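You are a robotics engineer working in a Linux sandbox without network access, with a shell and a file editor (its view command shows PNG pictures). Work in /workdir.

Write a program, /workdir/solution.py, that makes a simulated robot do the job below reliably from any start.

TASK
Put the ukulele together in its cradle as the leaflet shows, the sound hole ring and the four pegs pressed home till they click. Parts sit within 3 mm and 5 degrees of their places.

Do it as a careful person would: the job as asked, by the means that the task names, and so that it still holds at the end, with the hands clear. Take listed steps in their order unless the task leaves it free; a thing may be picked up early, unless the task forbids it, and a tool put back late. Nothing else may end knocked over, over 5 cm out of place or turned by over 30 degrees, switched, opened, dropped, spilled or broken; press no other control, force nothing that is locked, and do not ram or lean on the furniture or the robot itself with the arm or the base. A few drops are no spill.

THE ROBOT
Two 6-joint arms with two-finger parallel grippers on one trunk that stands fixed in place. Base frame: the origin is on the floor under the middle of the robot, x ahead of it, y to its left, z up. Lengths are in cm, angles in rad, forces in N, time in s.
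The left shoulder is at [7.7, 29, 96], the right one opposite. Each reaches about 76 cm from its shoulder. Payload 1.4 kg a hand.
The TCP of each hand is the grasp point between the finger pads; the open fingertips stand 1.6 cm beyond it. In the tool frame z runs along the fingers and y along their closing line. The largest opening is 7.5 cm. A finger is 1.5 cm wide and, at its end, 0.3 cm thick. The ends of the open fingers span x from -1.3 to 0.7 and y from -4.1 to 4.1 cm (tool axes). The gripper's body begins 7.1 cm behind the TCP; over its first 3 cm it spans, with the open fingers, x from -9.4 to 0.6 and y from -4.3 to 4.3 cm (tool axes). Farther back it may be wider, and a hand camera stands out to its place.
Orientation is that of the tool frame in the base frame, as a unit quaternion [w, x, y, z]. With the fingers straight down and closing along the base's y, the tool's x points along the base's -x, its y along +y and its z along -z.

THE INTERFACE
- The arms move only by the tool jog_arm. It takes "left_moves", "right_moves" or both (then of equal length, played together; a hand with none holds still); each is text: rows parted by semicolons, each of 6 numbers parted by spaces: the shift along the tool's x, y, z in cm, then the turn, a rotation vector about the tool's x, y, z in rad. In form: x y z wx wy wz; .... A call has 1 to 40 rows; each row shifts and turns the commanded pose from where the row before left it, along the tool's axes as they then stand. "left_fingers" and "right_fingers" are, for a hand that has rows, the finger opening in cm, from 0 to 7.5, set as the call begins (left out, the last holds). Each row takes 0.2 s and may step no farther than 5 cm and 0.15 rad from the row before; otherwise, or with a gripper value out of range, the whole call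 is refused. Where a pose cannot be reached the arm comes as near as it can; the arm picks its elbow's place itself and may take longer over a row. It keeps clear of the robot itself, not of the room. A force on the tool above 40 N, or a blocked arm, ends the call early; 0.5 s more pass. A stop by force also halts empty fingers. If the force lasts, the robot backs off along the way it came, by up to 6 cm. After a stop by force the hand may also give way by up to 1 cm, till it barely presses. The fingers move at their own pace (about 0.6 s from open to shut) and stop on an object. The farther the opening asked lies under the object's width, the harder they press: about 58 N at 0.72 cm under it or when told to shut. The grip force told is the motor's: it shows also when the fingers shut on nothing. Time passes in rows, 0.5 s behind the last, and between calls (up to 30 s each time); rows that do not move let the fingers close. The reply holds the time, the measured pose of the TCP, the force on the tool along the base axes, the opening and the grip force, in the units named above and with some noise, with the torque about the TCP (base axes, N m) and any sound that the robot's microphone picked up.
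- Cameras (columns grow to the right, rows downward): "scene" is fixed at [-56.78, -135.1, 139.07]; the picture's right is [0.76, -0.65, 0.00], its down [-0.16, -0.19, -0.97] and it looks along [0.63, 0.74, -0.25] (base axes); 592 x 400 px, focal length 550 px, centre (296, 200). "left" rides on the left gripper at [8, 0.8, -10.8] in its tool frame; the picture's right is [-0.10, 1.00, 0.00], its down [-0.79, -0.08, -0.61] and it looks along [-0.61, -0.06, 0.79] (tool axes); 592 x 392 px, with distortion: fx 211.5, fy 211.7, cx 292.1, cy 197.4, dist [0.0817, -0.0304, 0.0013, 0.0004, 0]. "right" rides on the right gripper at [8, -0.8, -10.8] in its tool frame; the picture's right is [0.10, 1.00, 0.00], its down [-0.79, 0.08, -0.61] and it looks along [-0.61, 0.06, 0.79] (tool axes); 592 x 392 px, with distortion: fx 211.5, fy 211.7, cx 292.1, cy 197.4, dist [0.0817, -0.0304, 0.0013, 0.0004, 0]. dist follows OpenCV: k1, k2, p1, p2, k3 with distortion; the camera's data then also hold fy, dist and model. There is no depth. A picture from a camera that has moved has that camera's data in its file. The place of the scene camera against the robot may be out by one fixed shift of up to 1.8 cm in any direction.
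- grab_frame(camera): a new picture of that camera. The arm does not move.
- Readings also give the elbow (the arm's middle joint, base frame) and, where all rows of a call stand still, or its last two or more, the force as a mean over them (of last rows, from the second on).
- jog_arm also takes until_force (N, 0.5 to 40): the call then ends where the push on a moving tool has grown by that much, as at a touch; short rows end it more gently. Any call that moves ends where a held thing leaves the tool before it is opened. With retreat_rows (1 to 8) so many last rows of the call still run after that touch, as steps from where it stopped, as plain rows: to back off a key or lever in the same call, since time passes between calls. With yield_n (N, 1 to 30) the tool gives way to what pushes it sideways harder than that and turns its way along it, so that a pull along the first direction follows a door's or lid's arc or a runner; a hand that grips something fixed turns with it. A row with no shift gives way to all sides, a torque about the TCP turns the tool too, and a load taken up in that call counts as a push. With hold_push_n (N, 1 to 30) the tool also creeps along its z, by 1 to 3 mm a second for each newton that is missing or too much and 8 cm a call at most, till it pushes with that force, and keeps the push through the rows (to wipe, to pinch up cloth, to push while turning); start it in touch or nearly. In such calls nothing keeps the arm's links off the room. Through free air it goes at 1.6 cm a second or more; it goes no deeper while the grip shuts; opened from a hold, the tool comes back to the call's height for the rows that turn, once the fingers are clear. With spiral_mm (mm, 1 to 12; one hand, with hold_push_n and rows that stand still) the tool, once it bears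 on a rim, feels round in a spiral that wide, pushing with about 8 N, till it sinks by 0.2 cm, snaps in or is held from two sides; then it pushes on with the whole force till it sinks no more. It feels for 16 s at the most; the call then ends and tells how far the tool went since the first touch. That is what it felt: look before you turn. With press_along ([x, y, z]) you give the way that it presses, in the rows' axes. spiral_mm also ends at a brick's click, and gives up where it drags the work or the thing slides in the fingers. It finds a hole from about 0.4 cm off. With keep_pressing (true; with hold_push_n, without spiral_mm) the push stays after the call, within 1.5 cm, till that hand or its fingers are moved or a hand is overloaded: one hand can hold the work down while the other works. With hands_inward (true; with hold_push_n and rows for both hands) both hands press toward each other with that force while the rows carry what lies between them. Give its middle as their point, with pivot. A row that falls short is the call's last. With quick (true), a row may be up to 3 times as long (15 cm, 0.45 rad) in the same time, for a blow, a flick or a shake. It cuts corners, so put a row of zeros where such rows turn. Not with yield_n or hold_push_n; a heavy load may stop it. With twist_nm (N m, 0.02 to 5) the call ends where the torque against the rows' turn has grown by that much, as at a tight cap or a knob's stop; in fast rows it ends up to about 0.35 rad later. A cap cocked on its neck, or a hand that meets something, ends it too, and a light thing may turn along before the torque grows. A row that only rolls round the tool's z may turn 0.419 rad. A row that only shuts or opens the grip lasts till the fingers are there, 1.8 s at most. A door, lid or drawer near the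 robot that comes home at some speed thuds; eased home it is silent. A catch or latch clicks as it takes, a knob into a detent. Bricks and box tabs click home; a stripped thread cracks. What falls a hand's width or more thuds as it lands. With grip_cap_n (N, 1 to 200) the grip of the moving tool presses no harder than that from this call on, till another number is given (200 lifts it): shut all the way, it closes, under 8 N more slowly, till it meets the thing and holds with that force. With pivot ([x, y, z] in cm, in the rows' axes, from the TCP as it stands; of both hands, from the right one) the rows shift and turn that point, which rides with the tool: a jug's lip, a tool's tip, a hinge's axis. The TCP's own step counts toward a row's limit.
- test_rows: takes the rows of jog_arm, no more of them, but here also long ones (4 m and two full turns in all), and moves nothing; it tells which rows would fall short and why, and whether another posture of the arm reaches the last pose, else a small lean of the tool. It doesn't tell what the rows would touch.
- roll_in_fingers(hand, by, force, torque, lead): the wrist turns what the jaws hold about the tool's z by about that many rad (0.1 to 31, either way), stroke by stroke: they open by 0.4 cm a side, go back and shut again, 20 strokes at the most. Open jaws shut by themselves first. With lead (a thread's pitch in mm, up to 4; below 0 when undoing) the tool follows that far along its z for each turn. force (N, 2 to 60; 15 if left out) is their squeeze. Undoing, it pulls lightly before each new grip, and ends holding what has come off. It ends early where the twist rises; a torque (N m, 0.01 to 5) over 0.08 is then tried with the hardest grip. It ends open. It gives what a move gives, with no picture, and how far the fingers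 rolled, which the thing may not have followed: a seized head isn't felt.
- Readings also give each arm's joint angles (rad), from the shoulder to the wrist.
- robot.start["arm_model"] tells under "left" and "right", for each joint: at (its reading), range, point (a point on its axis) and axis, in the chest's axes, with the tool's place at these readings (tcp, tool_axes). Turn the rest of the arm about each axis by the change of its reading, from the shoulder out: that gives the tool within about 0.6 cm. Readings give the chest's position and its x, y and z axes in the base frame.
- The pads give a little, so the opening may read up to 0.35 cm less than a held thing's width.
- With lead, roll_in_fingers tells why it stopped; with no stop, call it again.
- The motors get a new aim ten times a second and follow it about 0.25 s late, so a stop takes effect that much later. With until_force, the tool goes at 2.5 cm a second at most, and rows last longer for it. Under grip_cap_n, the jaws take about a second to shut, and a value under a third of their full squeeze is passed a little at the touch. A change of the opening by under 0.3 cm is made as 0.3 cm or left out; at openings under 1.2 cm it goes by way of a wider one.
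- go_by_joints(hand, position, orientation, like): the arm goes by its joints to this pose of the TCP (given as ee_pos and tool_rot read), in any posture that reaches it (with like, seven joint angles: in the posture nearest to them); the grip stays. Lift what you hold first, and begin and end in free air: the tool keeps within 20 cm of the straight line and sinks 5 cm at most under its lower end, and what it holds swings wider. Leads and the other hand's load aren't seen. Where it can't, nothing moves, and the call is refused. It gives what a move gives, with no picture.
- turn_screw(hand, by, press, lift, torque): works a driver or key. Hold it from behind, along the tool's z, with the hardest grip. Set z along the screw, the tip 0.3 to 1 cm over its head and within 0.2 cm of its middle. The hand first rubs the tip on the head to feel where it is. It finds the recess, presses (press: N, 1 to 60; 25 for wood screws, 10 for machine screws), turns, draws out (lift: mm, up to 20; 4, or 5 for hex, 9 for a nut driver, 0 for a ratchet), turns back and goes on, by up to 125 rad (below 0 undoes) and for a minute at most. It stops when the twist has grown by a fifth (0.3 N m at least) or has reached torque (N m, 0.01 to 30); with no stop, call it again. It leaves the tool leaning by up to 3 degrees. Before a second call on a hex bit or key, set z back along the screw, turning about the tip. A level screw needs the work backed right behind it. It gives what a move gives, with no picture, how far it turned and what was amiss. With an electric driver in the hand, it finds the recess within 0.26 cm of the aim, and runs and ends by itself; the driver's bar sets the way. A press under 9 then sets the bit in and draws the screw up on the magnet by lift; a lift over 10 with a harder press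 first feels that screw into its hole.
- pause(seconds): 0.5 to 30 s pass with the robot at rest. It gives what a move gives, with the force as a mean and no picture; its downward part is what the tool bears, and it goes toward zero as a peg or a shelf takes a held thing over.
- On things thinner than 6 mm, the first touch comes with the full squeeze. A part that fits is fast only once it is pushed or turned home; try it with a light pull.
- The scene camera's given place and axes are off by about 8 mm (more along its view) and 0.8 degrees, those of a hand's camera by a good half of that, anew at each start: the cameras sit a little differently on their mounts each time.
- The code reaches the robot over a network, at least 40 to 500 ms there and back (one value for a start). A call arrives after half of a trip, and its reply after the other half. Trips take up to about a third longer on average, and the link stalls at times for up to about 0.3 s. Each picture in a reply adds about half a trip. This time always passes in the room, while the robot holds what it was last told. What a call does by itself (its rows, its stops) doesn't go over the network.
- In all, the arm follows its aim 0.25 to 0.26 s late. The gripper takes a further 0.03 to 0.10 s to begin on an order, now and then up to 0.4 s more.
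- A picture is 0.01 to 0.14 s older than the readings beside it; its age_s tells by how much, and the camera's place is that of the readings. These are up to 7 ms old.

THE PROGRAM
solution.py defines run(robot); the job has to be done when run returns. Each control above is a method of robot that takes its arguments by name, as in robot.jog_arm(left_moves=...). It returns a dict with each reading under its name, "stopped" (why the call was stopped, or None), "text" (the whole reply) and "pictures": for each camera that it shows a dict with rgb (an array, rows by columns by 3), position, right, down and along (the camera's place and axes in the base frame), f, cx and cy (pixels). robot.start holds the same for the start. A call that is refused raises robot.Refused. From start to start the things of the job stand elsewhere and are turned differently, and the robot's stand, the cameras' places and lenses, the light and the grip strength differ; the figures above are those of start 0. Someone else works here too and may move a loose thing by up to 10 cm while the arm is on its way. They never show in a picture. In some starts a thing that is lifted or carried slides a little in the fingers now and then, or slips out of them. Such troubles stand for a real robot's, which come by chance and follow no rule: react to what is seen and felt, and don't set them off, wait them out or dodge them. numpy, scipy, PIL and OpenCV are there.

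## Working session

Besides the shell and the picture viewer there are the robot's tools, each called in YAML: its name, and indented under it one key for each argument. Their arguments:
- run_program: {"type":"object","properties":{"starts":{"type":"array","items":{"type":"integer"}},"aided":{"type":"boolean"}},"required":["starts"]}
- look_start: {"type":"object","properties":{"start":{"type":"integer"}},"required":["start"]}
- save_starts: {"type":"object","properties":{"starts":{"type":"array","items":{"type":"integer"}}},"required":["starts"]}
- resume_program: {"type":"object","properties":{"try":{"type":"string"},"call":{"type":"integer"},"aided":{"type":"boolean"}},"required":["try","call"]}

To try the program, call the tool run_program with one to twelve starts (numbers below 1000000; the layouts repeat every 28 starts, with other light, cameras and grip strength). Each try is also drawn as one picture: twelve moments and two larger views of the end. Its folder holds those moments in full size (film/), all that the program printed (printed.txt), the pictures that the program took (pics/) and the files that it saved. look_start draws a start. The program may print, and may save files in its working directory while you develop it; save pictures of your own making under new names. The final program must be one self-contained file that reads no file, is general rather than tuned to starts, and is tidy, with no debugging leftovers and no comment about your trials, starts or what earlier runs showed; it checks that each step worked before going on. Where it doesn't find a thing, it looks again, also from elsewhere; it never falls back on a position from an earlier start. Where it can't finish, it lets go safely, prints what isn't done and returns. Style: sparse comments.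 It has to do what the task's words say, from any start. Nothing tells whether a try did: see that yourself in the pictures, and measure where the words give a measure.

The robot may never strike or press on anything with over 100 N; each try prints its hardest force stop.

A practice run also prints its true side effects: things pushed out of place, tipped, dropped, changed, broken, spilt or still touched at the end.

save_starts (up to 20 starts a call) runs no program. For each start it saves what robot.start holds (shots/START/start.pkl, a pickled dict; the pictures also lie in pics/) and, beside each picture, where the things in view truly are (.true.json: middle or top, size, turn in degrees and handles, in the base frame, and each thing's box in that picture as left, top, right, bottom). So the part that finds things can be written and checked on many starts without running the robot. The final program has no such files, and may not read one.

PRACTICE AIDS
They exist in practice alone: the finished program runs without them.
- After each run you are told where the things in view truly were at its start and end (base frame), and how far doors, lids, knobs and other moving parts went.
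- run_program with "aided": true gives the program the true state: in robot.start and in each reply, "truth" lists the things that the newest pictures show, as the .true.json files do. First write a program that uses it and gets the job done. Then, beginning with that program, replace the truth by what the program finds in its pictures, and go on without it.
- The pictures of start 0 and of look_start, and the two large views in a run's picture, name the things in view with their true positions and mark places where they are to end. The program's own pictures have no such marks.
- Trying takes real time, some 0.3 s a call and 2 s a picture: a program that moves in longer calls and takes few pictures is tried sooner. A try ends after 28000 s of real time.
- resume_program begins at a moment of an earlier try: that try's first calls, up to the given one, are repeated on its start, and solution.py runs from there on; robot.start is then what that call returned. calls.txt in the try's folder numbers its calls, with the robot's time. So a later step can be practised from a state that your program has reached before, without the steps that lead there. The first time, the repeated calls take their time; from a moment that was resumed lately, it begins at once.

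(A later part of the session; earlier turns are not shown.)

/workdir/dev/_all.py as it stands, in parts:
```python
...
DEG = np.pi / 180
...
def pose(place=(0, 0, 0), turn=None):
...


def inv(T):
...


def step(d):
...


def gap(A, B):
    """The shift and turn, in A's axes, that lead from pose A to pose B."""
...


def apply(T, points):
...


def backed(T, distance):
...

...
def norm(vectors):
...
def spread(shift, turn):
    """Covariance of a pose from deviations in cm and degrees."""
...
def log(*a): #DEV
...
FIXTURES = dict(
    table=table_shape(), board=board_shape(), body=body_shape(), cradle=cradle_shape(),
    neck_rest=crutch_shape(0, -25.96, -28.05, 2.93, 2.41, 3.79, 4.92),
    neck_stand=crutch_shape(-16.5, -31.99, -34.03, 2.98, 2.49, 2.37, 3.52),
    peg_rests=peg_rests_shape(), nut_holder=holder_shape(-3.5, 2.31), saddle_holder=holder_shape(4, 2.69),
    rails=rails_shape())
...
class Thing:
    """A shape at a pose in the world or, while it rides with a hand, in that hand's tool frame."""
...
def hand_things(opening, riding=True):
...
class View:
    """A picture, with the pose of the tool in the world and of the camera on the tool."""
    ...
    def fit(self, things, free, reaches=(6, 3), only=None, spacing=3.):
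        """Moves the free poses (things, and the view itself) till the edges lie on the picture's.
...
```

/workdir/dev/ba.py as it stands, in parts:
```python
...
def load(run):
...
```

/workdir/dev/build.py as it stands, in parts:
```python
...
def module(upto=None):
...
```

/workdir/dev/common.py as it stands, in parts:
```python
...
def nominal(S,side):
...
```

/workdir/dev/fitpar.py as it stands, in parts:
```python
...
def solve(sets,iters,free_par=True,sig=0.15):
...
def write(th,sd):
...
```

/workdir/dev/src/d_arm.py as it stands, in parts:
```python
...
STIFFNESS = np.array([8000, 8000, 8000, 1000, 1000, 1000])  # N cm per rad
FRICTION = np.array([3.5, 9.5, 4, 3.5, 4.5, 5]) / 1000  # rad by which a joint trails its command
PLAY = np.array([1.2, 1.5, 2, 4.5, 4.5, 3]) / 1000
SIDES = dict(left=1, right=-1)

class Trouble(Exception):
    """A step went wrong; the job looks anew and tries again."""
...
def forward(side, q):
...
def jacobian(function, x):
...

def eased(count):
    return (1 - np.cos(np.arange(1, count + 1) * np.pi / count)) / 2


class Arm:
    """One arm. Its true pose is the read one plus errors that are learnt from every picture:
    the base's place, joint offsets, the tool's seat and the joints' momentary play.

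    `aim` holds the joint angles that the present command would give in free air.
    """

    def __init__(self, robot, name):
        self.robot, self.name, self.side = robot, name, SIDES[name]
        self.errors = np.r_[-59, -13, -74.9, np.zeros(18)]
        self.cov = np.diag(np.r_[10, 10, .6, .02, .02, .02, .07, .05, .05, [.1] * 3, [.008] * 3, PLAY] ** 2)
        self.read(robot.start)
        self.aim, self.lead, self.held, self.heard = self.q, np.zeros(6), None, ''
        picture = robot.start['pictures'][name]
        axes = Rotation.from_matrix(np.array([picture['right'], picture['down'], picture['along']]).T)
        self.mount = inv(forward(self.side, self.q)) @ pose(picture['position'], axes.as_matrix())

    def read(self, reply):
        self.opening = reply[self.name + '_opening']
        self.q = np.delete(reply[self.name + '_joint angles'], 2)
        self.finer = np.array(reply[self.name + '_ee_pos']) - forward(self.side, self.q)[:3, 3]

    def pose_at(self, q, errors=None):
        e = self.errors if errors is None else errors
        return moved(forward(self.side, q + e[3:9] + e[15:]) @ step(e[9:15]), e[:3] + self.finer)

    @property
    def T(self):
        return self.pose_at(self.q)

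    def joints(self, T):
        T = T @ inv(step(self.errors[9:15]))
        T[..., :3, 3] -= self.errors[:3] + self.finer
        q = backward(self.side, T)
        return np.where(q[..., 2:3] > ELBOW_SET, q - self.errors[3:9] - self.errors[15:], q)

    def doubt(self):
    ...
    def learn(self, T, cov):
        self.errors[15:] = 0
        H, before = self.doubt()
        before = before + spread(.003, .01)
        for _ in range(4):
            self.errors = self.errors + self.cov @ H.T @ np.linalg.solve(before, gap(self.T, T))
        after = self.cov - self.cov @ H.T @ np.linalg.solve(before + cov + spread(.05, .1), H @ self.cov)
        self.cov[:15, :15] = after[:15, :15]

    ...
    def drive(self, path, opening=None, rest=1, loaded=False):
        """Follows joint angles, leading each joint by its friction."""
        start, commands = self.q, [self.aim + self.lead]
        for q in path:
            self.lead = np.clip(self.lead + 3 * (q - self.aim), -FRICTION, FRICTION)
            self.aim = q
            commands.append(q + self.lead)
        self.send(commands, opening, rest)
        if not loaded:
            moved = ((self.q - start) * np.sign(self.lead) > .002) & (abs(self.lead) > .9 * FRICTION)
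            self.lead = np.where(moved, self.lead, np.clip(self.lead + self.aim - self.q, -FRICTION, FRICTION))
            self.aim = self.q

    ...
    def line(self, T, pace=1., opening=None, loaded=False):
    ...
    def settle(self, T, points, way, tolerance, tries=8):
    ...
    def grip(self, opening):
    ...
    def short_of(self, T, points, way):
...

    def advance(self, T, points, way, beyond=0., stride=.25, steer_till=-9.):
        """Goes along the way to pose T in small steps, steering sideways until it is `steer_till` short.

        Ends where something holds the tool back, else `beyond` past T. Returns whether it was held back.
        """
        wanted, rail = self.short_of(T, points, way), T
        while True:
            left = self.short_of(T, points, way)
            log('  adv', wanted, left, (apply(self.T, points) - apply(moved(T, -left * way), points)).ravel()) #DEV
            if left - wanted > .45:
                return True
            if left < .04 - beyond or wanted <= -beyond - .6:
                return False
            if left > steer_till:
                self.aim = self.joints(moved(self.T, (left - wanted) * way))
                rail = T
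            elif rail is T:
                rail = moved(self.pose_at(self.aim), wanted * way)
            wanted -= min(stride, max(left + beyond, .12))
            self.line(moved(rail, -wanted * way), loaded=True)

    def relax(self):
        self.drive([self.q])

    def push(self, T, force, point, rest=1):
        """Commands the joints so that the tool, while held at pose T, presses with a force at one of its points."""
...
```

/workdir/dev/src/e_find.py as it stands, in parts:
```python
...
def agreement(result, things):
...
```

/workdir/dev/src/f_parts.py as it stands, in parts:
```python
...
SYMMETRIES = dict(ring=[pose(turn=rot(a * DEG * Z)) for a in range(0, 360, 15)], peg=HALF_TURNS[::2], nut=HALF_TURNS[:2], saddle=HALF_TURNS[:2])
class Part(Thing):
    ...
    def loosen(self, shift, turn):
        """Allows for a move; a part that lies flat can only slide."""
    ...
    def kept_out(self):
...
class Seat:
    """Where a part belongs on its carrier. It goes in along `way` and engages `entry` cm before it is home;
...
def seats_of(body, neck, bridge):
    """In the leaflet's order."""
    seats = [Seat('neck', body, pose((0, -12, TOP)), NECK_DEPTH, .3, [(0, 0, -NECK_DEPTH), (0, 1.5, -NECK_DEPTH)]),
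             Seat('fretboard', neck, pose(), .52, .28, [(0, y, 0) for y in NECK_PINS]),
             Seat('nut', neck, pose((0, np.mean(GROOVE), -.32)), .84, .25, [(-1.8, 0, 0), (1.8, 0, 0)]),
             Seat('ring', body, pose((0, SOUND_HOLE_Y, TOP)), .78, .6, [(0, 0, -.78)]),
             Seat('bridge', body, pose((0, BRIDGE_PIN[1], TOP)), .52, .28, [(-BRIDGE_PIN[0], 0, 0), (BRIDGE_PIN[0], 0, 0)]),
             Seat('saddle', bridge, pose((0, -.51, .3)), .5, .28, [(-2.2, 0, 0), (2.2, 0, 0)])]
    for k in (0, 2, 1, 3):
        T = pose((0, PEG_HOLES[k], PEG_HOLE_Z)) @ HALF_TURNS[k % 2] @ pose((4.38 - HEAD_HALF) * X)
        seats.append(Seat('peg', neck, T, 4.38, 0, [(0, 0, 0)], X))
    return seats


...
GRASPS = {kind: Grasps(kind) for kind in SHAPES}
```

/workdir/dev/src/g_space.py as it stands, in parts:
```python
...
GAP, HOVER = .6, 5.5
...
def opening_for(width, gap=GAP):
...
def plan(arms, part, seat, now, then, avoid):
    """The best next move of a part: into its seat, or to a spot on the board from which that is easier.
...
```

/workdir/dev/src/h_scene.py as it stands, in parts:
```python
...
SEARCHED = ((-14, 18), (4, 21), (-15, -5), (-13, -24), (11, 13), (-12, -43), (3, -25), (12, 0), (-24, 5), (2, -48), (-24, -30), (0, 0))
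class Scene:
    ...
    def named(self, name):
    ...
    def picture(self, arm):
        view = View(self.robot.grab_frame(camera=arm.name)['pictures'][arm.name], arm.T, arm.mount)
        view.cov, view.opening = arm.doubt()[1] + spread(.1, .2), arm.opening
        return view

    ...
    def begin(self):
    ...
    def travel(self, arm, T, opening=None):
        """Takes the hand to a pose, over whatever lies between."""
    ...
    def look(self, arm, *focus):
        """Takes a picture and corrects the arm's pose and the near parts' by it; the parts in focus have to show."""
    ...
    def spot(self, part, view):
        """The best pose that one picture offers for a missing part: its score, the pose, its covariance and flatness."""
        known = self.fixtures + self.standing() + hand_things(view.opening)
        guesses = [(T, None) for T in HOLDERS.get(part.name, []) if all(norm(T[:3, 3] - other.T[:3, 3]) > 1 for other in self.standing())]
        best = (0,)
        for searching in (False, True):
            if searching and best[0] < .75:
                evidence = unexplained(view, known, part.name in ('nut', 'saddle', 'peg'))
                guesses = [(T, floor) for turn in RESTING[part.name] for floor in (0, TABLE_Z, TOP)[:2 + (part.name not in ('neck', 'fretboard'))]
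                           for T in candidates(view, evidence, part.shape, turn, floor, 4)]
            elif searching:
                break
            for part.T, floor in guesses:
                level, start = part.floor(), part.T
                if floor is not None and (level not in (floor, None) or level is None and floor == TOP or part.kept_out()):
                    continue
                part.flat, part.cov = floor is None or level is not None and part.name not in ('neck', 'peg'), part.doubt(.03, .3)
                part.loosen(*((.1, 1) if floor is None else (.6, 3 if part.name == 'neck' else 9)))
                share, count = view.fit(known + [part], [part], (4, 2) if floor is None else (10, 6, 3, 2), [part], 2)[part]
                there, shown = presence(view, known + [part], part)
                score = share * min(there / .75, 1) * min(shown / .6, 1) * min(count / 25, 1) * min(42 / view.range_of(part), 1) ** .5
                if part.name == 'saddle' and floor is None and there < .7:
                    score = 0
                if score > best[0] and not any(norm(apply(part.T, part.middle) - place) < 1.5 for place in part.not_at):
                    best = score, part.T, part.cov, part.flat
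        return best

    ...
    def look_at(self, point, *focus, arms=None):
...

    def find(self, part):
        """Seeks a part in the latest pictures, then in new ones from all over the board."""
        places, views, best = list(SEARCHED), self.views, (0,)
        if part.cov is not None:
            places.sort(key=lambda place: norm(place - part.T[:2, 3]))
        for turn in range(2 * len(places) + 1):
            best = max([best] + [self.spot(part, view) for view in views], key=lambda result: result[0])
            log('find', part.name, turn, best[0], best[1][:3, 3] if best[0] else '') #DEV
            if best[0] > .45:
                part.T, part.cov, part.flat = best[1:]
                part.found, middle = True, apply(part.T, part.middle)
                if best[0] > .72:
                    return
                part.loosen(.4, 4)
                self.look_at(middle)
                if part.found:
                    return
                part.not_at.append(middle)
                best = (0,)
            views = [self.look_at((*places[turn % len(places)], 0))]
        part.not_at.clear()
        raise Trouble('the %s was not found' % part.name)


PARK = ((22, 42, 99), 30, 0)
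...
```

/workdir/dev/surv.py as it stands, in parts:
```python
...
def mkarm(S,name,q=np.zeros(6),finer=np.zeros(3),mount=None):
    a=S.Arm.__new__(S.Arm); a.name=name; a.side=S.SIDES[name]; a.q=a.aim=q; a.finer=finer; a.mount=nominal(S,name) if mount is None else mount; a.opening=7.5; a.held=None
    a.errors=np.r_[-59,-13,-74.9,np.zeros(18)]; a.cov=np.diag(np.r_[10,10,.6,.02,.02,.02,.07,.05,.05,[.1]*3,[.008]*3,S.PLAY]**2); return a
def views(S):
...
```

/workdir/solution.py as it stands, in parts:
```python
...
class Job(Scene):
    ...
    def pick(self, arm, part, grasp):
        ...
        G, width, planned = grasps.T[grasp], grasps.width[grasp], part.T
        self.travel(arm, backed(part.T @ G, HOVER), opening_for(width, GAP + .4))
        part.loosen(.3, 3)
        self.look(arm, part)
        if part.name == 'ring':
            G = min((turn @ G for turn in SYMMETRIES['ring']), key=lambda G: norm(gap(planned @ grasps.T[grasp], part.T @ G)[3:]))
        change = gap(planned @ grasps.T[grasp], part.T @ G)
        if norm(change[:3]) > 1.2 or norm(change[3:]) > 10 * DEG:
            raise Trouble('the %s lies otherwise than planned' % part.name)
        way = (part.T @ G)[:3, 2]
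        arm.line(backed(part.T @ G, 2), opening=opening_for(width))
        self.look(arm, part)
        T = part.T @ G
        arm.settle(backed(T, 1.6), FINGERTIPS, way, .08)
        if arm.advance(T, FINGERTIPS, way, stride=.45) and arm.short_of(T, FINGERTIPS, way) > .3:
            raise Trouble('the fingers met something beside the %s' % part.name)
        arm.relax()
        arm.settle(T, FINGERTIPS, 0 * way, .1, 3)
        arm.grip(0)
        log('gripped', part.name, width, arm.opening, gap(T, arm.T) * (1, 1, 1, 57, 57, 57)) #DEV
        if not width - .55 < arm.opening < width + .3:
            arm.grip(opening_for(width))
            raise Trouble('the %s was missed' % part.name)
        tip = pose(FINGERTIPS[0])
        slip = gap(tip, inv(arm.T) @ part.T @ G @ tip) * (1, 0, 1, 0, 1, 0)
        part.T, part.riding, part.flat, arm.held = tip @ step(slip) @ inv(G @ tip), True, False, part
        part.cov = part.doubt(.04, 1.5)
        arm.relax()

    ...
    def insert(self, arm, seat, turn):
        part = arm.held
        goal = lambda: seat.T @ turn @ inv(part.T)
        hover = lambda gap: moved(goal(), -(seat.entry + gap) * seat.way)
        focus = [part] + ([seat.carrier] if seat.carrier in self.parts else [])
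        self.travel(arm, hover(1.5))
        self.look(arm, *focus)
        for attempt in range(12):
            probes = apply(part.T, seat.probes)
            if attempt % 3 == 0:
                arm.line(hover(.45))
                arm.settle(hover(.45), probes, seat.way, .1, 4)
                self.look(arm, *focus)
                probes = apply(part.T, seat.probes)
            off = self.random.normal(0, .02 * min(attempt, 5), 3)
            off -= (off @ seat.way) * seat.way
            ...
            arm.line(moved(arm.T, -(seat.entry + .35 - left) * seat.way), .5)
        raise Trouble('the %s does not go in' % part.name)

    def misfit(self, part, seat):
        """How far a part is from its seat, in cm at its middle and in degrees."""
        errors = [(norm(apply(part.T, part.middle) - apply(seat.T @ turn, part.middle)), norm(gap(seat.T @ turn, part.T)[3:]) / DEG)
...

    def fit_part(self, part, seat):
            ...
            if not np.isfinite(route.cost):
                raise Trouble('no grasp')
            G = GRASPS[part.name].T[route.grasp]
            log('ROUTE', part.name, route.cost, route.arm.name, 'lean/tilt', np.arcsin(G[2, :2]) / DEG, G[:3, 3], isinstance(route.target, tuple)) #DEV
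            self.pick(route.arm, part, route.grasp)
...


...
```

```bash
cd /workdir/dev; cat > t10.py <<'E'
from surv import *
S=build.module('f'); rng=np.random.default_rng(0)
fix=[S.Thing(n,s,mute=n in('table','rails')) for n,s in S.FIXTURES.items()]
for n in ('046','051','092','128'):
    j=json.load(open('../runs/018_start4/pics/%s_left.json'%n)); j['rgb']=cv2.imread('../runs/018_start4/pics/%s_left.png'%n)[...,::-1]
    C=S.pose(np.array(j['position'])-(58.15,17.69,74.89),Rot.from_matrix(np.array([j['right'],j['down'],j['along']]).T).as_matrix()); M=nominal(S,'left'); T0=C@S.inv(M)
    print(n,j.get('age_s'),T0[:3,3]); th=fix+S.hand_things(2.06)
    v=S.View(j,T0,M); v.cov=S.spread(1,2); v.fit(th,[v],(24,16,10,6,3,2)); T1=v.T
    for k in range(5):
        v.T=T1@S.step(rng.normal(0,1,6)*(.2,.2,.2,.005,.005,.005)); v.cov=S.spread(.5,1); r=v.fit(th,[v],(12,6,3,2)); print('   ',S.gap(T0,v.T)*(1,1,1,57,57,57),np.array(S.agreement(r,fix)))
E
python t10.py
```

```text
046 0.017 [0.06 5.03 9.9 ]
    [-0.53 -0.7  -0.04  0.59  1.21 -0.69] [  0.77 634.2 ]
    [-0.53 -0.7  -0.04  0.6   1.2  -0.69] [  0.77 635.2 ]
    [-0.53 -0.7  -0.04  0.6   1.21 -0.69] [  0.77 635.2 ]
    [-0.53 -0.7  -0.04  0.6   1.19 -0.7 ] [  0.77 634.2 ]
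    [-0.53 -0.7  -0.04  0.59  1.21 -0.7 ] [  0.77 634.2 ]
051 0.036 [-0.07  5.58  9.25]
    [-0.51 -0.68 -0.02  0.64  1.19 -0.77] [  0.74 661.6 ]
    [-0.51 -0.68 -0.02  0.64  1.19 -0.77] [  0.73 661.  ]
    [-0.51 -0.68 -0.02  0.64  1.2  -0.76] [  0.74 662.6 ]
    [-0.51 -0.68 -0.02  0.64  1.19 -0.77] [  0.74 662.  ]
    [-0.51 -0.68 -0.02  0.64  1.19 -0.77] [  0.74 662.  ]
092 0.035 [-0.58  5.58  8.23]
    [-0.56 -0.56 -0.08  0.66  1.17 -0.9 ] [  0.73 708.8 ]
    [-0.56 -0.56 -0.08  0.65  1.17 -0.9 ] [  0.73 708.2 ]
    [-0.56 -0.56 -0.08  0.65  1.17 -0.9 ] [  0.73 708.8 ]
    [-0.56 -0.56 -0.08  0.65  1.17 -0.9 ] [  0.73 708.2 ]
    [-0.56 -0.56 -0.08  0.66  1.17 -0.9 ] [  0.73 708.8 ]
128 0.04 [-1.7   5.53 11.74]
    [-0.52 -0.47  0.01  0.63  1.19 -0.92] [  0.76 665.4 ]
    [-0.52 -0.47  0.01  0.63  1.19 -0.92] [  0.76 666.4 ]
    [-0.52 -0.47  0.01  0.62  1.18 -0.92] [  0.75 667.4 ]
    [-0.52 -0.47  0.01  0.62  1.19 -0.92] [  0.76 669.  ]
    [-0.52 -0.47  0.01  0.62  1.19 -0.92] [  0.75 666.4 ]
```

```bash
cd /workdir
python - <<'E'
import re
p='/workdir/dev/src/d_arm.py'; s=open(p).read()
s=s.replace("""FRICTION = np.array([3.5, 9.5, 4, 3.5, 4.5, 5]) / 1000  # rad by which a joint trails its command
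PLAY = np.array([1.2, 1.5, 2, 4.5, 4.5, 3]) / 1000
""","""FRICTION = np.array([5.5, 12, 4.5, 4, 4.5, 5]) / 1000  # rad by which a joint trails its command
PLAY = np.array([1.2, 1.5, 2, 4.5, 4.5, 3]) / 1000
SWIVEL, BACKLASH = np.eye(6)[0], .0027
""")
s=s.replace("""    the base's place, joint offsets, the tool's seat and the joints' momentary play.
""","""    the base's place, joint offsets, the tool's seat, the swivel's backlash and the joints' momentary play.
""")
s=s.replace("""np.zeros(18)]
        self.cov = np.diag(np.r_[10, 10, .6, .02, .02, .02, .07, .05, .05, [.1] * 3, [.008] * 3, PLAY] ** 2)
        self.read(robot.start)
""","""np.zeros(19)]
        self.cov = np.diag(np.r_[10, 10, .6, .02, .02, .02, .07, .05, .05, [.1] * 3, [.008] * 3, .001, PLAY] ** 2)
        self.swivel = self.slack = 0
        self.read(robot.start)
""")
a=s.index("        self.q = np.delete(reply"); b=s.index("    @property\n    def T(self)")
s=s[:a]+"""        q = np.delete(reply[self.name + '_joint angles'], 2)
        J = jacobian(lambda q: pose(forward(self.side, q)[:3, 3]), q)[:3]
        q += J.T @ np.linalg.solve(J @ J.T + 200 * np.eye(3), reply[self.name + '_ee_pos'] - forward(self.side, q)[:3, 3])
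        self.slack = np.clip(self.slack - (q[0] - self.swivel) / max(BACKLASH + self.errors[15], .0005), -1, 1)
        self.swivel, self.q = q[0], q + BACKLASH * self.slack * SWIVEL

    def offsets(self, errors):
        return errors[3:9] + errors[15] * self.slack * SWIVEL + errors[16:]

    def pose_at(self, q, errors=None):
        e = self.errors if errors is None else errors
        return moved(forward(self.side, q + self.offsets(e)) @ step(e[9:15]), e[:3])

"""+s[b:]
s=s.replace("""        T[..., :3, 3] -= self.errors[:3] + self.finer
""","""        T[..., :3, 3] -= self.errors[:3]
""").replace("q - self.errors[3:9] - self.errors[15:], q)","q - self.offsets(self.errors), q)")
s=s.replace("self.errors[15:] = 0","self.errors[16:] = 0").replace("self.cov[:15, :15] = after[:15, :15]","self.cov[:16, :16] = after[:16, :16]")
s=s.replace("""        start, commands = self.q, [self.aim + self.lead]
""","""        start, commands = self.q, [self.aim + self.lead]
        before = self.aim, self.lead #DEV
""").replace("""        if not loaded:
            moved =""","""        TRACE.append((self.name, loaded, start, *before, self.aim, self.lead, self.q)) #DEV
        if not loaded:
            moved =""")
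a=s.index("    def advance("); b=s.index("    def relax(")
s=s[:a]+'''    def advance(self, T, points, way, beyond=0., stride=.25, steer_till=-9., patience=.9):
        """Goes along the way to pose T in small steps, steering sideways until it is `steer_till` short.

        Ends `beyond` past T, or where the tool has stood still while its command went on by `patience`.
        Returns whether it was held back.
        """
        wanted = mark = self.short_of(T, points, way)
        rail, stalled = T, 0
        while True:
            left = self.short_of(T, points, way)
            log('  adv', wanted, left, (apply(self.T, points) - apply(moved(T, -left * way), points)).ravel()) #DEV
            if left < mark - .12:
                mark, stalled = left, 0
            if left < .04 - beyond or stalled > patience:
                return stalled > patience
            if left > steer_till:
                self.aim = self.joints(moved(self.T, (left - wanted) * way))
                rail = T
            elif rail is T:
                rail = moved(self.pose_at(self.aim), wanted * way)
            onward = min(stride, max(left + beyond, .12))
            wanted, stalled = wanted - onward, stalled + onward
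            self.line(moved(rail, -wanted * way), loaded=True)

'''+s[b:]
s+="TRACE = [] #DEV\n"
open(p,'w').write(s)

p='/workdir/dev/src/h_scene.py'; s=open(p).read()
s=s.replace("""        view = View(self.robot.grab_frame(camera=arm.name)['pictures'][arm.name], arm.T, arm.mount)
""","""        reply = self.robot.grab_frame(camera=arm.name)
        T = arm.T #DEV
        arm.read(reply)
        log('  crept', gap(T, arm.T) * (1, 1, 1, 57, 57, 57)) if norm(gap(T, arm.T)[:3]) > .12 else 0 #DEV
        view = View(reply['pictures'][arm.name], arm.T, arm.mount)
""")
s=s.replace("""                if part.name == 'saddle' and floor is None and there < .7:
""","""                if part.kept_out() or part.name == 'saddle' and floor is None and there < .7:
""")
a=s.index("    def find(self, part):"); b=s.index("PARK = ")
s=s[:a]+'''    def find(self, part):
        """Seeks a part in the latest pictures, then in new ones from all over the board."""
        places, views = list(SEARCHED), self.views
        if part.cov is not None:
            places.sort(key=lambda place: norm(place - part.T[:2, 3]))
        part.not_at, suspect = [], None
        for _ in range(40):
            score, *found = max([self.spot(part, view) for view in views], key=lambda result: result[0])
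            middle = apply(found[0], part.middle) if score > .45 else None
            log('find', part.name, score, middle) #DEV
            again = suspect is not None and middle is not None and norm(middle - suspect) < 1.5
            if score > (.6 if again else .85 if part.name == 'saddle' else .72):
                part.found, (part.T, part.cov, part.flat) = True, found
                return
            if suspect is not None:
                part.not_at.append(suspect)
            suspect = None if again else middle
            if suspect is None:
                places.append(places.pop(0))
            views = [self.look_at((*places[-1], 0) if suspect is None else suspect)]
        raise Trouble('the %s was not found' % part.name)


'''+s[b:]
open(p,'w').write(s)

p='/workdir/dev/surv.py'; s=open(p).read()
s=s.replace("a.finer=finer; a.mount","a.slack=a.swivel=0; a.mount").replace("np.zeros(18)]","np.zeros(19)]").replace("[.008]*3,S.PLAY","[.008]*3,.001,S.PLAY")
open(p,'w').write(s)

p='/workdir/dev/src/f_parts.py'; s=open(p).read()
s=s.replace("seats.append(Seat('peg', neck, T, 4.38, 0, [(0, 0, 0)], X))","seats.append(Seat('peg', neck, T, 4.38, .9, [(0, 0, 0)], X))")
open(p,'w').write(s)
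E
cat > dev/src/i_job.py <<'E'
# ---------------------------------------------------------------- the job

FINGERTIPS = np.array([(0, 0, 1.2)])


class Job(Scene):
    def __init__(self, robot):
        super().__init__(robot)
        self.parking = False
        self.seats = seats_of(self.named('body'), self.named('neck'), self.named('bridge'))

    def pick(self, arm, part, grasp):
        grasps = GRASPS[part.name]
        G, width, planned = grasps.T[grasp], grasps.width[grasp], part.T
        self.travel(arm, backed(part.T @ G, HOVER), opening_for(width, GAP + .4))
        part.loosen(.3, 3)
        self.look(arm, part)
        if part.name == 'ring':
            G = min((turn @ G for turn in SYMMETRIES['ring']), key=lambda G: norm(gap(planned @ grasps.T[grasp], part.T @ G)[3:]))
        change = gap(planned @ grasps.T[grasp], part.T @ G)
        if norm(change[:3]) > 1.2 or norm(change[3:]) > 10 * DEG:
            raise Trouble('the %s lies otherwise than planned' % part.name)
        way = (part.T @ G)[:3, 2]
        arm.line(backed(part.T @ G, 2), opening=opening_for(width))
        self.look(arm, part)
        T = part.T @ G
        arm.settle(backed(T, 1.6), FINGERTIPS, way, .08)
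        if arm.advance(T, FINGERTIPS, way, stride=.45) and arm.short_of(T, FINGERTIPS, way) > .3:
            raise Trouble('the fingers met something beside the %s' % part.name)
        arm.relax()
        arm.settle(T, FINGERTIPS, 0 * way, .1, 3)
        arm.grip(0)
        log('gripped', part.name, width, arm.opening, gap(T, arm.T) * (1, 1, 1, 57, 57, 57)) #DEV
        if not width - .55 < arm.opening < width + .3:
            arm.grip(opening_for(width))
            raise Trouble('the %s was missed' % part.name)
        tip = pose(FINGERTIPS[0])
        slip = gap(tip, inv(arm.T) @ part.T @ G @ tip) * (1, 0, 1, 0, 1, 0)
        part.T, part.riding, part.flat, arm.held = tip @ step(slip) @ inv(G @ tip), True, False, part
        part.cov = part.doubt(.04, 1.5)
        arm.relax()

    def lift(self, arm):
        arm.line(moved(arm.T, 2.8 * Z), .8)
        self.look(arm, arm.held)

    def release(self, arm):
        part = arm.held
        arm.relax()
        T = arm.T
        arm.grip(min(arm.opening + 1, 7.5))
        part.T, part.riding, part.flat, arm.held = T @ part.T, False, False, None
        part.cov = part.doubt(.12, 2.5)
        arm.line(backed(arm.T, 2), .6)
        arm.line(moved(backed(arm.T, 2), Z), 1.5, opening=7.5 if part.name != 'peg' else 4)

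    def put_down(self, arm, spot):
        part = arm.held
        self.travel(arm, moved(spot @ inv(part.T), 2 * Z))
        self.look(arm, part)
        arm.advance(spot @ inv(part.T), FINGERTIPS, -Z, .2, .35, patience=.6)
        self.release(arm)
        self.look(arm, part)

    def insert(self, arm, seat, turn):
        part = arm.held
        goal = lambda: seat.T @ turn @ inv(part.T)
        hover = lambda gap: moved(goal(), -(seat.entry + gap) * seat.way)
        focus = [part] + ([seat.carrier] if seat.carrier in self.parts else [])
        self.travel(arm, hover(1.5))
        self.look(arm, *focus)
        for attempt in range(12):
            probes = apply(part.T, seat.probes)
            if attempt % 3 == 0:
                arm.line(hover(.45))
                arm.settle(hover(.45), probes, seat.way, .1, 4)
                self.look(arm, *focus)
                probes = apply(part.T, seat.probes)
            off = self.random.normal(0, .02 * min(attempt, 5), 3)
            off -= (off @ seat.way) * seat.way
            arm.settle(moved(hover(.35), off), probes, seat.way, .04)
            arm.advance(moved(goal(), off), probes, seat.way, .3, .25 if seat.entry < 2 else .35, seat.entry - .3)
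            left = arm.short_of(goal(), probes, seat.way)
            log('insert', part.name, attempt, left, off, (apply(goal(), probes) - apply(arm.T, probes)).ravel()) #DEV
            if left < seat.short:
                return
            arm.relax()
            arm.line(moved(arm.T, -(seat.entry + .35 - left) * seat.way), .5)
        raise Trouble('the %s does not go in' % part.name)

    def press(self, arm, T, point, way):
        """Pushes along the way with a point of the tool, ever harder, till it clicks."""
        arm.heard = ''
        arm.relax()
        for force in np.arange(4, 35, 3):
            arm.push(moved(T, -arm.short_of(T, point[None], way) * way), force * way, point)
            log('  press', force, apply(T, point) - apply(arm.T, point), gap(T, arm.T)[3:] / DEG) #DEV
            if 'click' in arm.heard:
                break
        arm.push(moved(T, -arm.short_of(T, point[None], way) * way), 0 * way, point)
        return 'click' in arm.heard

    def press_ring(self, arm, ring, seat):
        R = arm.T[:3, :3]
        tip = np.array([.6 if R[2, 0] < 0 else -.58, 0, 1.49])
        T = pose(apply(seat.T, .32 * Z) - R @ tip, R)
        arm.line(moved(T, 1.8 * Z), opening=4.35)
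        self.look(arm, ring)
        arm.settle(moved(T, 1.2 * Z), tip[None], -Z, .08)
        arm.advance(T, tip[None], -Z, .3)
        seat.clicked = self.press(arm, T, tip, -Z)
        arm.line(moved(T, 3 * Z), opening=7.5)

    def misfit(self, part, seat):
        """How far a part is from its seat, in cm at its middle and in degrees."""
        errors = [(norm(apply(part.T, part.middle) - apply(seat.T @ turn, part.middle)), norm(gap(seat.T @ turn, part.T)[3:]) / DEG)
                  for turn in SYMMETRIES.get(part.name, [np.eye(4)])]
        return min(errors, key=lambda error: error[1])

    def fit_part(self, part, seat):
        for _ in range(3):
            space = self.space(part)
            route = plan(self.arms, part, seat, space, space, lambda arm: 0)
            if not np.isfinite(route.cost):
                raise Trouble('no grasp')
            G = GRASPS[part.name].T[route.grasp]
            log('ROUTE', part.name, route.cost, route.arm.name, 'lean/tilt', np.arcsin(G[2, :2]) / DEG, G[:3, 3], isinstance(route.target, tuple)) #DEV
            arm = route.arm
            self.pick(arm, part, route.grasp)
            self.lift(arm)
            if isinstance(route.target, tuple):
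                self.insert(arm, *route.target)
                if part.name == 'peg':
                    T = arm.T
                    seat.clicked = self.press(arm, T, apply(part.T, -2 * X), seat.way)
                self.release(arm)
                if part.name == 'ring':
                    self.press_ring(arm, part, seat)
                self.look(arm, part)
                log('PLACED', part.name, np.array(self.misfit(part, seat)), gap(seat.T, part.T) * (1, 1, 1, 57, 57, 57), getattr(seat, 'clicked', '')) #DEV
                part.seat = seat
                if seat.carrier in self.parts:
                    seat.carrier.riders.append(part)
                return
            self.put_down(arm, route.target)
E
cat > dev/run_a.py <<'E'
def run(robot):
    import traceback,pickle,os,time
    class Count:
        n=0; start=robot.start; Refused=robot.Refused; pics=0
        def __getattr__(s,k):
            def f(**a): Count.n+=1; Count.pics+=k=='grab_frame'; return getattr(robot,k)(**a)
            return f
    t0=time.time(); cfg=eval(open('/workdir/dev/cfg.txt').read())
    def save(k):
        pickle.dump(dict(n=Count.n,k=k,arms=[{a:v for a,v in vars(x).items() if a not in('robot','held')} for x in job.arms],
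            parts=[dict({a:v for a,v in vars(p).items() if a not in('shape','seat','riders')},seat=p.seat and job.seats.index(p.seat),riders=[job.parts.index(r) for r in p.riders]) for p in job.parts]),open('ck%d.pkl'%k,'wb'))
        log('CHECKPOINT',k,'call',Count.n,'pics',Count.pics,'t',int(time.time()-t0),'backlash',np.array([1e3*(BACKLASH+a.errors[15]) for a in job.arms]))
    if cfg.get('ck'):
        d=pickle.load(open(cfg['ck'],'rb')); Count.n=d['n']; Arm.__init__=lambda s,r,n:vars(s).update(d['arms'][n=='right'],robot=r,held=None)
    job=Job(Count()); k0=0
    try:
        if cfg.get('ck'):
            k0=d['k']
            for p,v in zip(job.parts,d['parts']): vars(p).update(v,seat=None if v['seat'] is None else job.seats[v['seat']],riders=[job.parts[r] for r in v['riders']])
        else:
            job.begin()
            for p in job.parts: job.find(p)
            save(0)
        for k,seat in list(enumerate(job.seats))[k0:]:
            if k not in cfg.get('only',range(10)): continue
            part=max((p for p in job.parts if p.name==seat.kind and not p.seat),key=lambda p:p.T[0,3])
            job.fit_part(part,seat); save(k+1)
    except Exception: print(traceback.format_exc()[-400:])
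    pickle.dump(TRACE,open('trace.pkl','wb'))
E
echo "{}" > dev/cfg.txt; python dev/build.py dev/run_a.py
```

```text
(no output)
```

run_program:
  starts: [24]

```text
start 24: the program ran to its end; ended at 8 s after 4 calls; force stops 0; side effects: none; picture: runs/021_start24/film.png
truly, at the start (base frame, cm): ukulele neck middle [41.5, -19.2, 77.2], turned -90.0 degrees; ukulele fretboard middle [40.0, 25.0, 76.0], turned -90.0 degrees; ebony string nut middle [54.5, 33.5, 76.2], turned -90.0 degrees; ukulele bridge middle [52.0, -13.0, 75.4], turned 39.0 degrees; bridge saddle middle [56.7, 35.4, 75.4], turned -85.0 degrees; sound hole ring middle [47.0, 33.5, 75.4], turned -90.0 degrees; friction peg middle [51.3, -35.0, 76.5], turned 0.0 degrees; friction peg middle [55.5, -35.0, 76.5], turned 0.0 degrees; friction peg middle [59.7, -35.0, 76.5], turned 0.0 degrees; friction peg middle [63.9, -35.0, 76.5], turned 0.0 degrees; blue patch plug middle [60.5, 47.4, 74.7], turned -90.0 degrees; blue patch plug middle [60.5, 43.2, 74.7], turned -90.0 degrees; red patch plug middle [60.5, 51.6, 74.7], turned -90.0 degrees; yellow patch plug middle [60.5, -45.2, 74.7], turned -90.0 degrees; yellow patch plug middle [60.5, -49.4, 74.7], turned -90.0 degrees; green patch plug middle [60.5, -53.6, 74.7], turned -90.0 degrees
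truly, at the end (base frame, cm): ukulele neck middle [41.5, -19.2, 77.2], turned -90.0 degrees; ukulele fretboard middle [40.0, 25.0, 76.0], turned -90.0 degrees; ebony string nut middle [54.5, 33.5, 76.2], turned -90.0 degrees; ukulele bridge middle [52.0, -13.0, 75.4], turned 39.0 degrees; bridge saddle middle [56.7, 35.4, 75.4], turned -85.0 degrees; sound hole ring middle [47.0, 33.5, 75.4], turned -90.0 degrees; friction peg middle [51.3, -35.0, 76.5], turned 0.0 degrees; friction peg middle [55.5, -35.0, 76.5], turned 0.0 degrees; friction peg middle [59.7, -35.0, 76.5], turned 0.0 degrees; friction peg middle [63.9, -35.0, 76.5], turned 0.0 degrees; ukulele body middle [58.0, 13.0, 78.0], turned -90.0 degrees; blue patch plug middle [60.5, 43.2, 74.7], turned -90.0 degrees; ukulele work board middle [51.5, -1.0, 76.9], turned -90.0 degrees; blue patch plug middle [60.5, 47.4, 74.7], turned -90.0 degrees; red patch plug middle [60.5, 51.6, 74.7], turned -90.0 degrees; red patch plug middle [60.5, 55.8, 74.7], turned -90.0 degrees
~~~~~~~~^^^^^
  File "solution.py", line 1223, in locate
    view, hand = self.picture(arm), hand_things(arm.opening)
                 ~~~~~~~~~~~~^^^^^
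  File "solution.py", line 1209, in picture
    arm.read(reply)
    ~~~~~~~~^^^^^^^
  File "solution.py", line 624, in read
    self.opening = reply[self.name + '_opening']
                   ~~~~~^^^^^^^^^^^^^^^^^^^^^^^^
KeyError: 'left_opening'
```

```bash
cd /workdir; d=$(ls -d runs/* | tail -1); cat $d/printed.txt; grep -v '^  adv\|^  snap\|^travel' $d/log.txt | cut -c1-170 | tail -70
```

```text
~~~~~~~~^^^^^
  File "solution.py", line 1223, in locate
    view, hand = self.picture(arm), hand_things(arm.opening)
                 ~~~~~~~~~~~~^^^^^
  File "solution.py", line 1209, in picture
    arm.read(reply)
    ~~~~~~~~^^^^^^^
  File "solution.py", line 624, in read
    self.opening = reply[self.name + '_opening']
                   ~~~~~^^^^^^^^^^^^^^^^^^^^^^^^
KeyError: 'left_opening'
```

```bash
cd /workdir; python - <<'E'
p='/workdir/dev/src/h_scene.py'; s=open(p).read()
a=s.index("        T = arm.T #DEV"); b=s.index("        view = View(reply[")
s=s[:a]+"""        d = gap(forward(arm.side, arm.q - BACKLASH * arm.slack * SWIVEL), camera_pose(reply['pictures'][arm.name]) @ inv(arm.given)) #DEV
        log('  crept', d * (1, 1, 1, 57, 57, 57)) if norm(d[:3]) > .12 else 0 #DEV
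"""+s[b:]
open(p,'w').write(s)
p='/workdir/dev/src/d_arm.py'; s=open(p).read()
a=s.index("        picture = robot.start['pictures'][name]"); b=s.index("    def read(")
s=s[:a]+"""        self.mount = inv(forward(self.side, self.q - BACKLASH * self.slack * SWIVEL)) @ camera_pose(robot.start['pictures'][name])
        self.given = self.mount #DEV

"""+s[b:]
s=s.replace("def eased(count):","""def camera_pose(picture):
    axes = Rotation.from_matrix(np.array([picture['right'], picture['down'], picture['along']]).T)
    return pose(picture['position'], axes.as_matrix())


def eased(count):""")
open(p,'w').write(s)
E
cat > dev/lg.sh <<'E'
#!/bin/bash
# lg.sh [n-th last run] [tail]
d=$(ls -d /workdir/runs/* | tail -${1:-1} | head -1); echo $d; cat $d/printed.txt; grep -v '^  adv\|^  snap\|^travel\|^look\|^find' $d/log.txt | sed 's/  */ /g' | cut -c1-170 | tail -${2:-70}
E
chmod +x dev/lg.sh; python dev/build.py dev/run_a.py
```

```text
(no output)
```

run_program:
  starts: [24]

```text
start 24: the program ran to its end; ended at 379 s after 281 calls; force stops 0; side effects: uk rosette is still touched; picture: runs/022_start24/film.png
truly, at the start (base frame, cm): ukulele neck middle [41.5, -19.2, 77.2], turned -90.0 degrees; ukulele fretboard middle [40.0, 25.0, 76.0], turned -90.0 degrees; ebony string nut middle [54.5, 33.5, 76.2], turned -90.0 degrees; ukulele bridge middle [52.0, -13.0, 75.4], turned 39.0 degrees; bridge saddle middle [56.7, 35.4, 75.4], turned -85.0 degrees; sound hole ring middle [47.0, 33.5, 75.4], turned -90.0 degrees; friction peg middle [51.3, -35.0, 76.5], turned 0.0 degrees; friction peg middle [55.5, -35.0, 76.5], turned 0.0 degrees; friction peg middle [59.7, -35.0, 76.5], turned 0.0 degrees; friction peg middle [63.9, -35.0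, 76.5], turned 0.0 degrees; blue patch plug middle [60.5, 47.4, 74.7], turned -90.0 degrees; blue patch plug middle [60.5, 43.2, 74.7], turned -90.0 degrees; red patch plug middle [60.5, 51.6, 74.7], turned -90.0 degrees; yellow patch plug middle [60.5, -45.2, 74.7], turned -90.0 degrees; yellow patch plug middle [60.5, -49.4, 74.7], turned -90.0 degrees; green patch plug middle [60.5, -53.6, 74.7], turned -90.0 degrees
truly, at the end (base frame, cm): ukulele neck middle [58.1, -13.1, 79.0], turned -90.0 degrees; ukulele fretboard middle [58.1, -6.4, 81.7], turned -90.0 degrees; ebony string nut middle [58.0, -17.6, 81.1], turned -90.0 degrees; ukulele bridge middle [52.0, -13.0, 75.4], turned 39.0 degrees; sound hole ring middle [58.0, 9.6, 80.3], turned -116.0 degrees; friction peg middle [51.3, -35.0, 76.5], turned 0.0 degrees; friction peg middle [55.5, -35.0, 76.5], turned 0.0 degrees; friction peg middle [59.7, -35.0, 76.5], turned 0.0 degrees; friction peg middle [63.9, -35.0, 76.5], turned 0.0 degrees; ukulele body middle [57.9, 13.1, 78.0], turned -90.0 degrees; ukulele work board middle [51.5, -1.0, 76.9], turned -90.0 degrees; ukulele kit leaflet middle [83.1, -6.3, 87.3], turned -101.0 degrees; blue pedal lead middle [71.4, 45.3, 74.3]
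e 690, in drive
    self.send(commands, opening, rest)
    ~~~~~~~~~^^^^^^^^^^^^^^^^^^^^^^^^^
  File "solution.py", line 680, in send
    raise Trouble('the %s arm was stopped: %s' % (self.name, reply['stopped'] or 'out of reach'))
<run_path>.Trouble: the left arm was stopped: stopped in row 2 (left hand): the arm was blocked (hand on something outside); the commanded pose is now the measured one
```

```bash
cd /workdir; dev/lg.sh
```

```text
/workdir/runs/022_start24
e 690, in drive
    self.send(commands, opening, rest)
    ~~~~~~~~~^^^^^^^^^^^^^^^^^^^^^^^^^
  File "solution.py", line 680, in send
    raise Trouble('the %s arm was stopped: %s' % (self.name, reply['stopped'] or 'out of reach'))
<run_path>.Trouble: the left arm was stopped: stopped in row 2 (left hand): the arm was blocked (hand on something outside); the commanded pose is now the measured one

located left [-57.76 -12.70 -74.90] [ 0.38 0.08 0.07 0.95 -0.60 -2.37]
located right [-57.18 -12.12 -74.90] [-0.66 0.20 0.18 2.27 2.22 3.66]
CHECKPOINT 0 call 12 pics 4 t 53 backlash [2.82 2.73]
ROUTE neck 0.63 right lean/tilt [7.44 7.00] [ -0.06 -10.69 0.12] True
 crept [ 0.15 -0.03 0.02 0.01 0.05 0.02]
 crept [ 0.16 -0.04 0.01 0.01 0.12 0.04]
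gripped neck 3.97 3.86 [-0.03 0.06 0.09 -0.22 0.09 0.08]
 crept [ 0.13 -0.00 0.02 -0.02 0.06 0.03]
 crept [ 0.14 -0.03 -0.00 0.03 0.06 0.02]
 crept [ 0.16 -0.03 0.03 0.05 0.10 0.05]
insert neck 0 0.22 [0.00 0.00 0.00] [-0.00 -0.11 -0.20 -0.00 -0.11 -0.23]
 crept [ 0.12 -0.03 0.03 0.05 0.08 0.05]
PLACED neck [0.38 6.81] [ 0.11 -0.32 2.03 6.77 -0.36 -0.05] 
CHECKPOINT 1 call 75 pics 10 t 208 backlash [2.82 2.35]
ROUTE fretboard 0.80 right lean/tilt [-45.00 0.00] [ 0.00 -8.15 1.52] True
 refit ring 0.62 0.73 0.99
 crept [ 0.10 -0.11 0.08 -0.07 0.05 0.08]
 refit ring 0.59 0.58 0.77
gripped fretboard 4.04 3.96 [-0.16 -0.03 -0.03 -0.07 -0.34 -0.18]
 crept [ 0.06 -0.12 0.06 -0.04 0.01 0.01]
 refit ring 0.67 0.70 1.00
 crept [ 0.10 -0.10 0.02 -0.06 -0.01 0.15]
 refit fretboard 0.67 1.16 0.98
 crept [ 0.08 -0.14 0.05 -0.06 -0.04 0.06]
 refit fretboard 0.64 1.22 0.98
insert fretboard 0 -0.30 [0.00 0.00 0.00] [ 0.04 -0.06 0.30 -0.02 -0.06 0.30]
 crept [ 0.07 -0.11 0.03 -0.07 0.06 0.12]
 refit neck 0.48 -0.41 0.02
PLACED fretboard [0.29 0.81] [-0.04 0.27 -0.08 0.20 0.75 0.23] 
CHECKPOINT 2 call 122 pics 16 t 294 backlash [2.82 3.03]
ROUTE nut 2.70 left lean/tilt [-7.50 0.00] [-0.17 0.00 2.22] False
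gripped nut 0.51 0.40 [0.03 0.00 0.05 0.21 0.24 0.23]
ROUTE nut 0.07 right lean/tilt [-15.00 0.00] [-0.27 0.00 2.25] True
gripped nut 0.51 0.40 [ 0.01 -0.01 0.04 0.10 -0.12 -0.09]
 refit neck 0.69 1.01 0.56
insert nut 0 -0.24 [0.00 0.00 0.00] [-0.02 0.12 0.26 -0.02 0.13 0.25]
 refit neck 0.73 0.95 0.52
 refit nut 0.61 0.79 1.00
PLACED nut [0.43 0.56] [-0.07 -0.39 0.17 -0.21 -0.52 0.01] 
CHECKPOINT 3 call 213 pics 27 t 463 backlash [2.90 2.95]
ROUTE ring 0.17 left lean/tilt [-22.50 0.00] [ 0.00 -0.50 1.34] True
gripped ring 5.60 5.35 [-0.16 0.21 0.02 -0.13 -0.50 0.09]
 refit neck 0.53 0.84 0.18
 refit neck 0.52 0.83 0.20
insert ring 0 0.52 [0.00 0.00 0.00] [-0.07 -0.00 -0.52]
 refit neck 0.44 0.98 0.22
 press 4 [ 0.35 -0.34 -0.45] [ 0.54 1.52 -0.37]
 press 7 [ 0.45 -0.41 -0.11] [ 0.08 1.24 -0.20]
 press 10 [ 0.52 -0.38 0.06] [ 0.03 1.46 -0.12]
 press 13 [ 0.50 -0.48 0.21] [-0.65 1.49 0.17]
 press 16 [ 0.52 -0.52 0.32] [-0.64 2.13 0.13]
 press 19 [ 0.62 -0.58 0.49] [-0.81 1.96 0.16]
 press 22 [ 0.67 -0.61 0.69] [-0.81 2.39 0.15]
 ! ["left joints allow a turn about the tool's z of: [1.745, -2.443]", 'stops so far: 1', 'stopped in row 2 (left hand): the arm was blocked (hand on something outside); 
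```

```bash
cd /workdir/runs/022_start24; grep -n '!' log.txt | cut -c1-600; sed -n '/^gripped neck/,/^PLACED neck/p' log.txt | sed 's/  */ /g' | cut -c1-150; sed -n '/^insert ring/,/press 4/p' log.txt | sed 's/  */ /g' | cut -c1-150; python ../../dev/mont.py m.jpg 2 0.62 o005.jpg o006.jpg o007.jpg o008.jpg
```

```text
251:    ! ["left joints allow a turn about the tool's z of: [1.745, -2.443]", 'stops so far: 1', 'stopped in row 2 (left hand): the arm was blocked (hand on something outside); the commanded pose is now the measured one']
gripped neck 3.97 3.86 [-0.03 0.06 0.09 -0.22 0.09 0.08]
 crept [ 0.13 -0.00 0.02 -0.02 0.06 0.03]
look right 0.89 336 [-0.09 0.05 0.11 0.23 0.14 -0.25] neck 0.88 168 bridge 0.96 160 peg 0.00 0
 snap 5
travel right (np.int64(4), 0, 3) [ 0.02 -22.70 11.17]
 crept [ 0.14 -0.03 -0.00 0.03 0.06 0.02]
look right 0.94 234 [ 0.20 -0.45 0.48 0.51 0.16 0.39] neck 0.90 169 bridge 0.99 116
 snap 6
 crept [ 0.16 -0.03 0.03 0.05 0.10 0.05]
look right 0.94 245 [-0.00 -0.00 0.02 0.11 0.05 0.08] neck 0.88 165 bridge 0.97 131
 snap 7
 adv 4.65 4.65 [-0.10 0.04 0.00 -0.11 0.04 -0.00]
 adv 4.30 4.64 [ 0.12 -0.05 -0.00 0.12 -0.05 0.00]
 adv 3.95 4.37 [ 0.26 -0.02 -0.00 0.26 -0.02 0.00]
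 adv 3.60 3.62 [ 0.23 0.02 -0.00 0.24 0.02 0.00]
 adv 3.25 2.68 [ 0.15 0.09 0.00 0.16 0.09 -0.00]
 adv 2.90 2.67 [ 0.16 0.10 0.00 0.17 0.10 -0.00]
 adv 2.55 2.64 [ 0.17 0.10 0.00 0.17 0.10 -0.00]
 adv 2.20 2.36 [ 0.15 0.08 0.00 0.16 0.08 -0.00]
 adv 1.85 2.14 [ 0.13 0.08 0.00 0.13 0.08 -0.00]
 adv 1.50 2.07 [ 0.16 0.09 0.00 0.16 0.09 -0.00]
 adv 1.15 1.71 [ 0.07 0.17 -0.00 0.08 0.17 0.00]
 adv 0.80 1.68 [ 0.06 0.16 -0.00 0.06 0.16 0.00]
 adv 0.45 1.59 [ 0.08 0.18 -0.00 0.08 0.18 0.00]
 adv 0.10 1.06 [-0.02 0.19 -0.00 -0.02 0.19 0.00]
 adv -0.25 0.87 [-0.05 0.18 -0.00 -0.05 0.18 0.00]
 adv -0.60 0.72 [-0.02 0.14 -0.01 -0.02 0.14 0.01]
 adv -0.95 0.61 [-0.04 0.14 -0.01 -0.03 0.14 0.01]
 adv -1.30 0.53 [-0.06 0.14 -0.01 -0.06 0.14 0.01]
 adv -1.65 0.42 [-0.03 0.11 -0.01 -0.03 0.11 0.01]
 adv -2.00 0.33 [-0.02 0.12 -0.01 -0.02 0.12 0.01]
 adv -2.35 0.27 [-0.02 0.11 -0.01 -0.02 0.11 0.01]
 adv -2.70 0.23 [-0.03 0.09 -0.01 -0.04 0.09 0.01]
 adv -3.05 0.22 [ 0.00 0.11 -0.01 0.00 0.11 0.01]
insert neck 0 0.22 [0.00 0.00 0.00] [-0.00 -0.11 -0.20 -0.00 -0.11 -0.23]
 crept [ 0.12 -0.03 0.03 0.05 0.08 0.05]
look right 0.87 463 [-0.05 0.02 0.02 -0.06 -0.06 0.05] neck 0.86 193 bridge 0.94 114
 snap 8
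PLACED neck [0.38 6.81] [ 0.11 -0.32 2.03 6.77 -0.36 -0.05] 
insert ring 0 0.52 [0.00 0.00 0.00] [-0.07 -0.00 -0.52]
look left 0.73 659 [ 0.08 -0.06 -0.08 0.09 0.17 -0.12] neck 0.44 80 ring 0.88 239
 refit neck 0.44 0.98 0.22
 snap 31
 adv 1.23 1.23 [-0.00 0.07 0.00]
 adv 0.98 1.13 [-0.01 0.06 0.00]
 adv 0.73 0.57 [-0.06 0.02 -0.00]
 adv 0.48 0.75 [ 0.20 -0.15 0.00]
 adv 0.23 0.47 [ 0.07 -0.01 0.00]
 adv -0.02 0.46 [ 0.05 -0.01 0.00]
 adv -0.27 0.38 [ 0.01 -0.05 0.00]
 adv -0.52 0.38 [ 0.01 -0.05 0.00]
 adv -0.77 0.37 [ 0.02 -0.04 0.00]
 adv -1.02 0.35 [ 0.03 -0.04 0.00]
 adv -1.27 0.40 [ 0.05 -0.02 0.00]
 press 4 [ 0.35 -0.34 -0.45] [ 0.54 1.52 -0.37]
```

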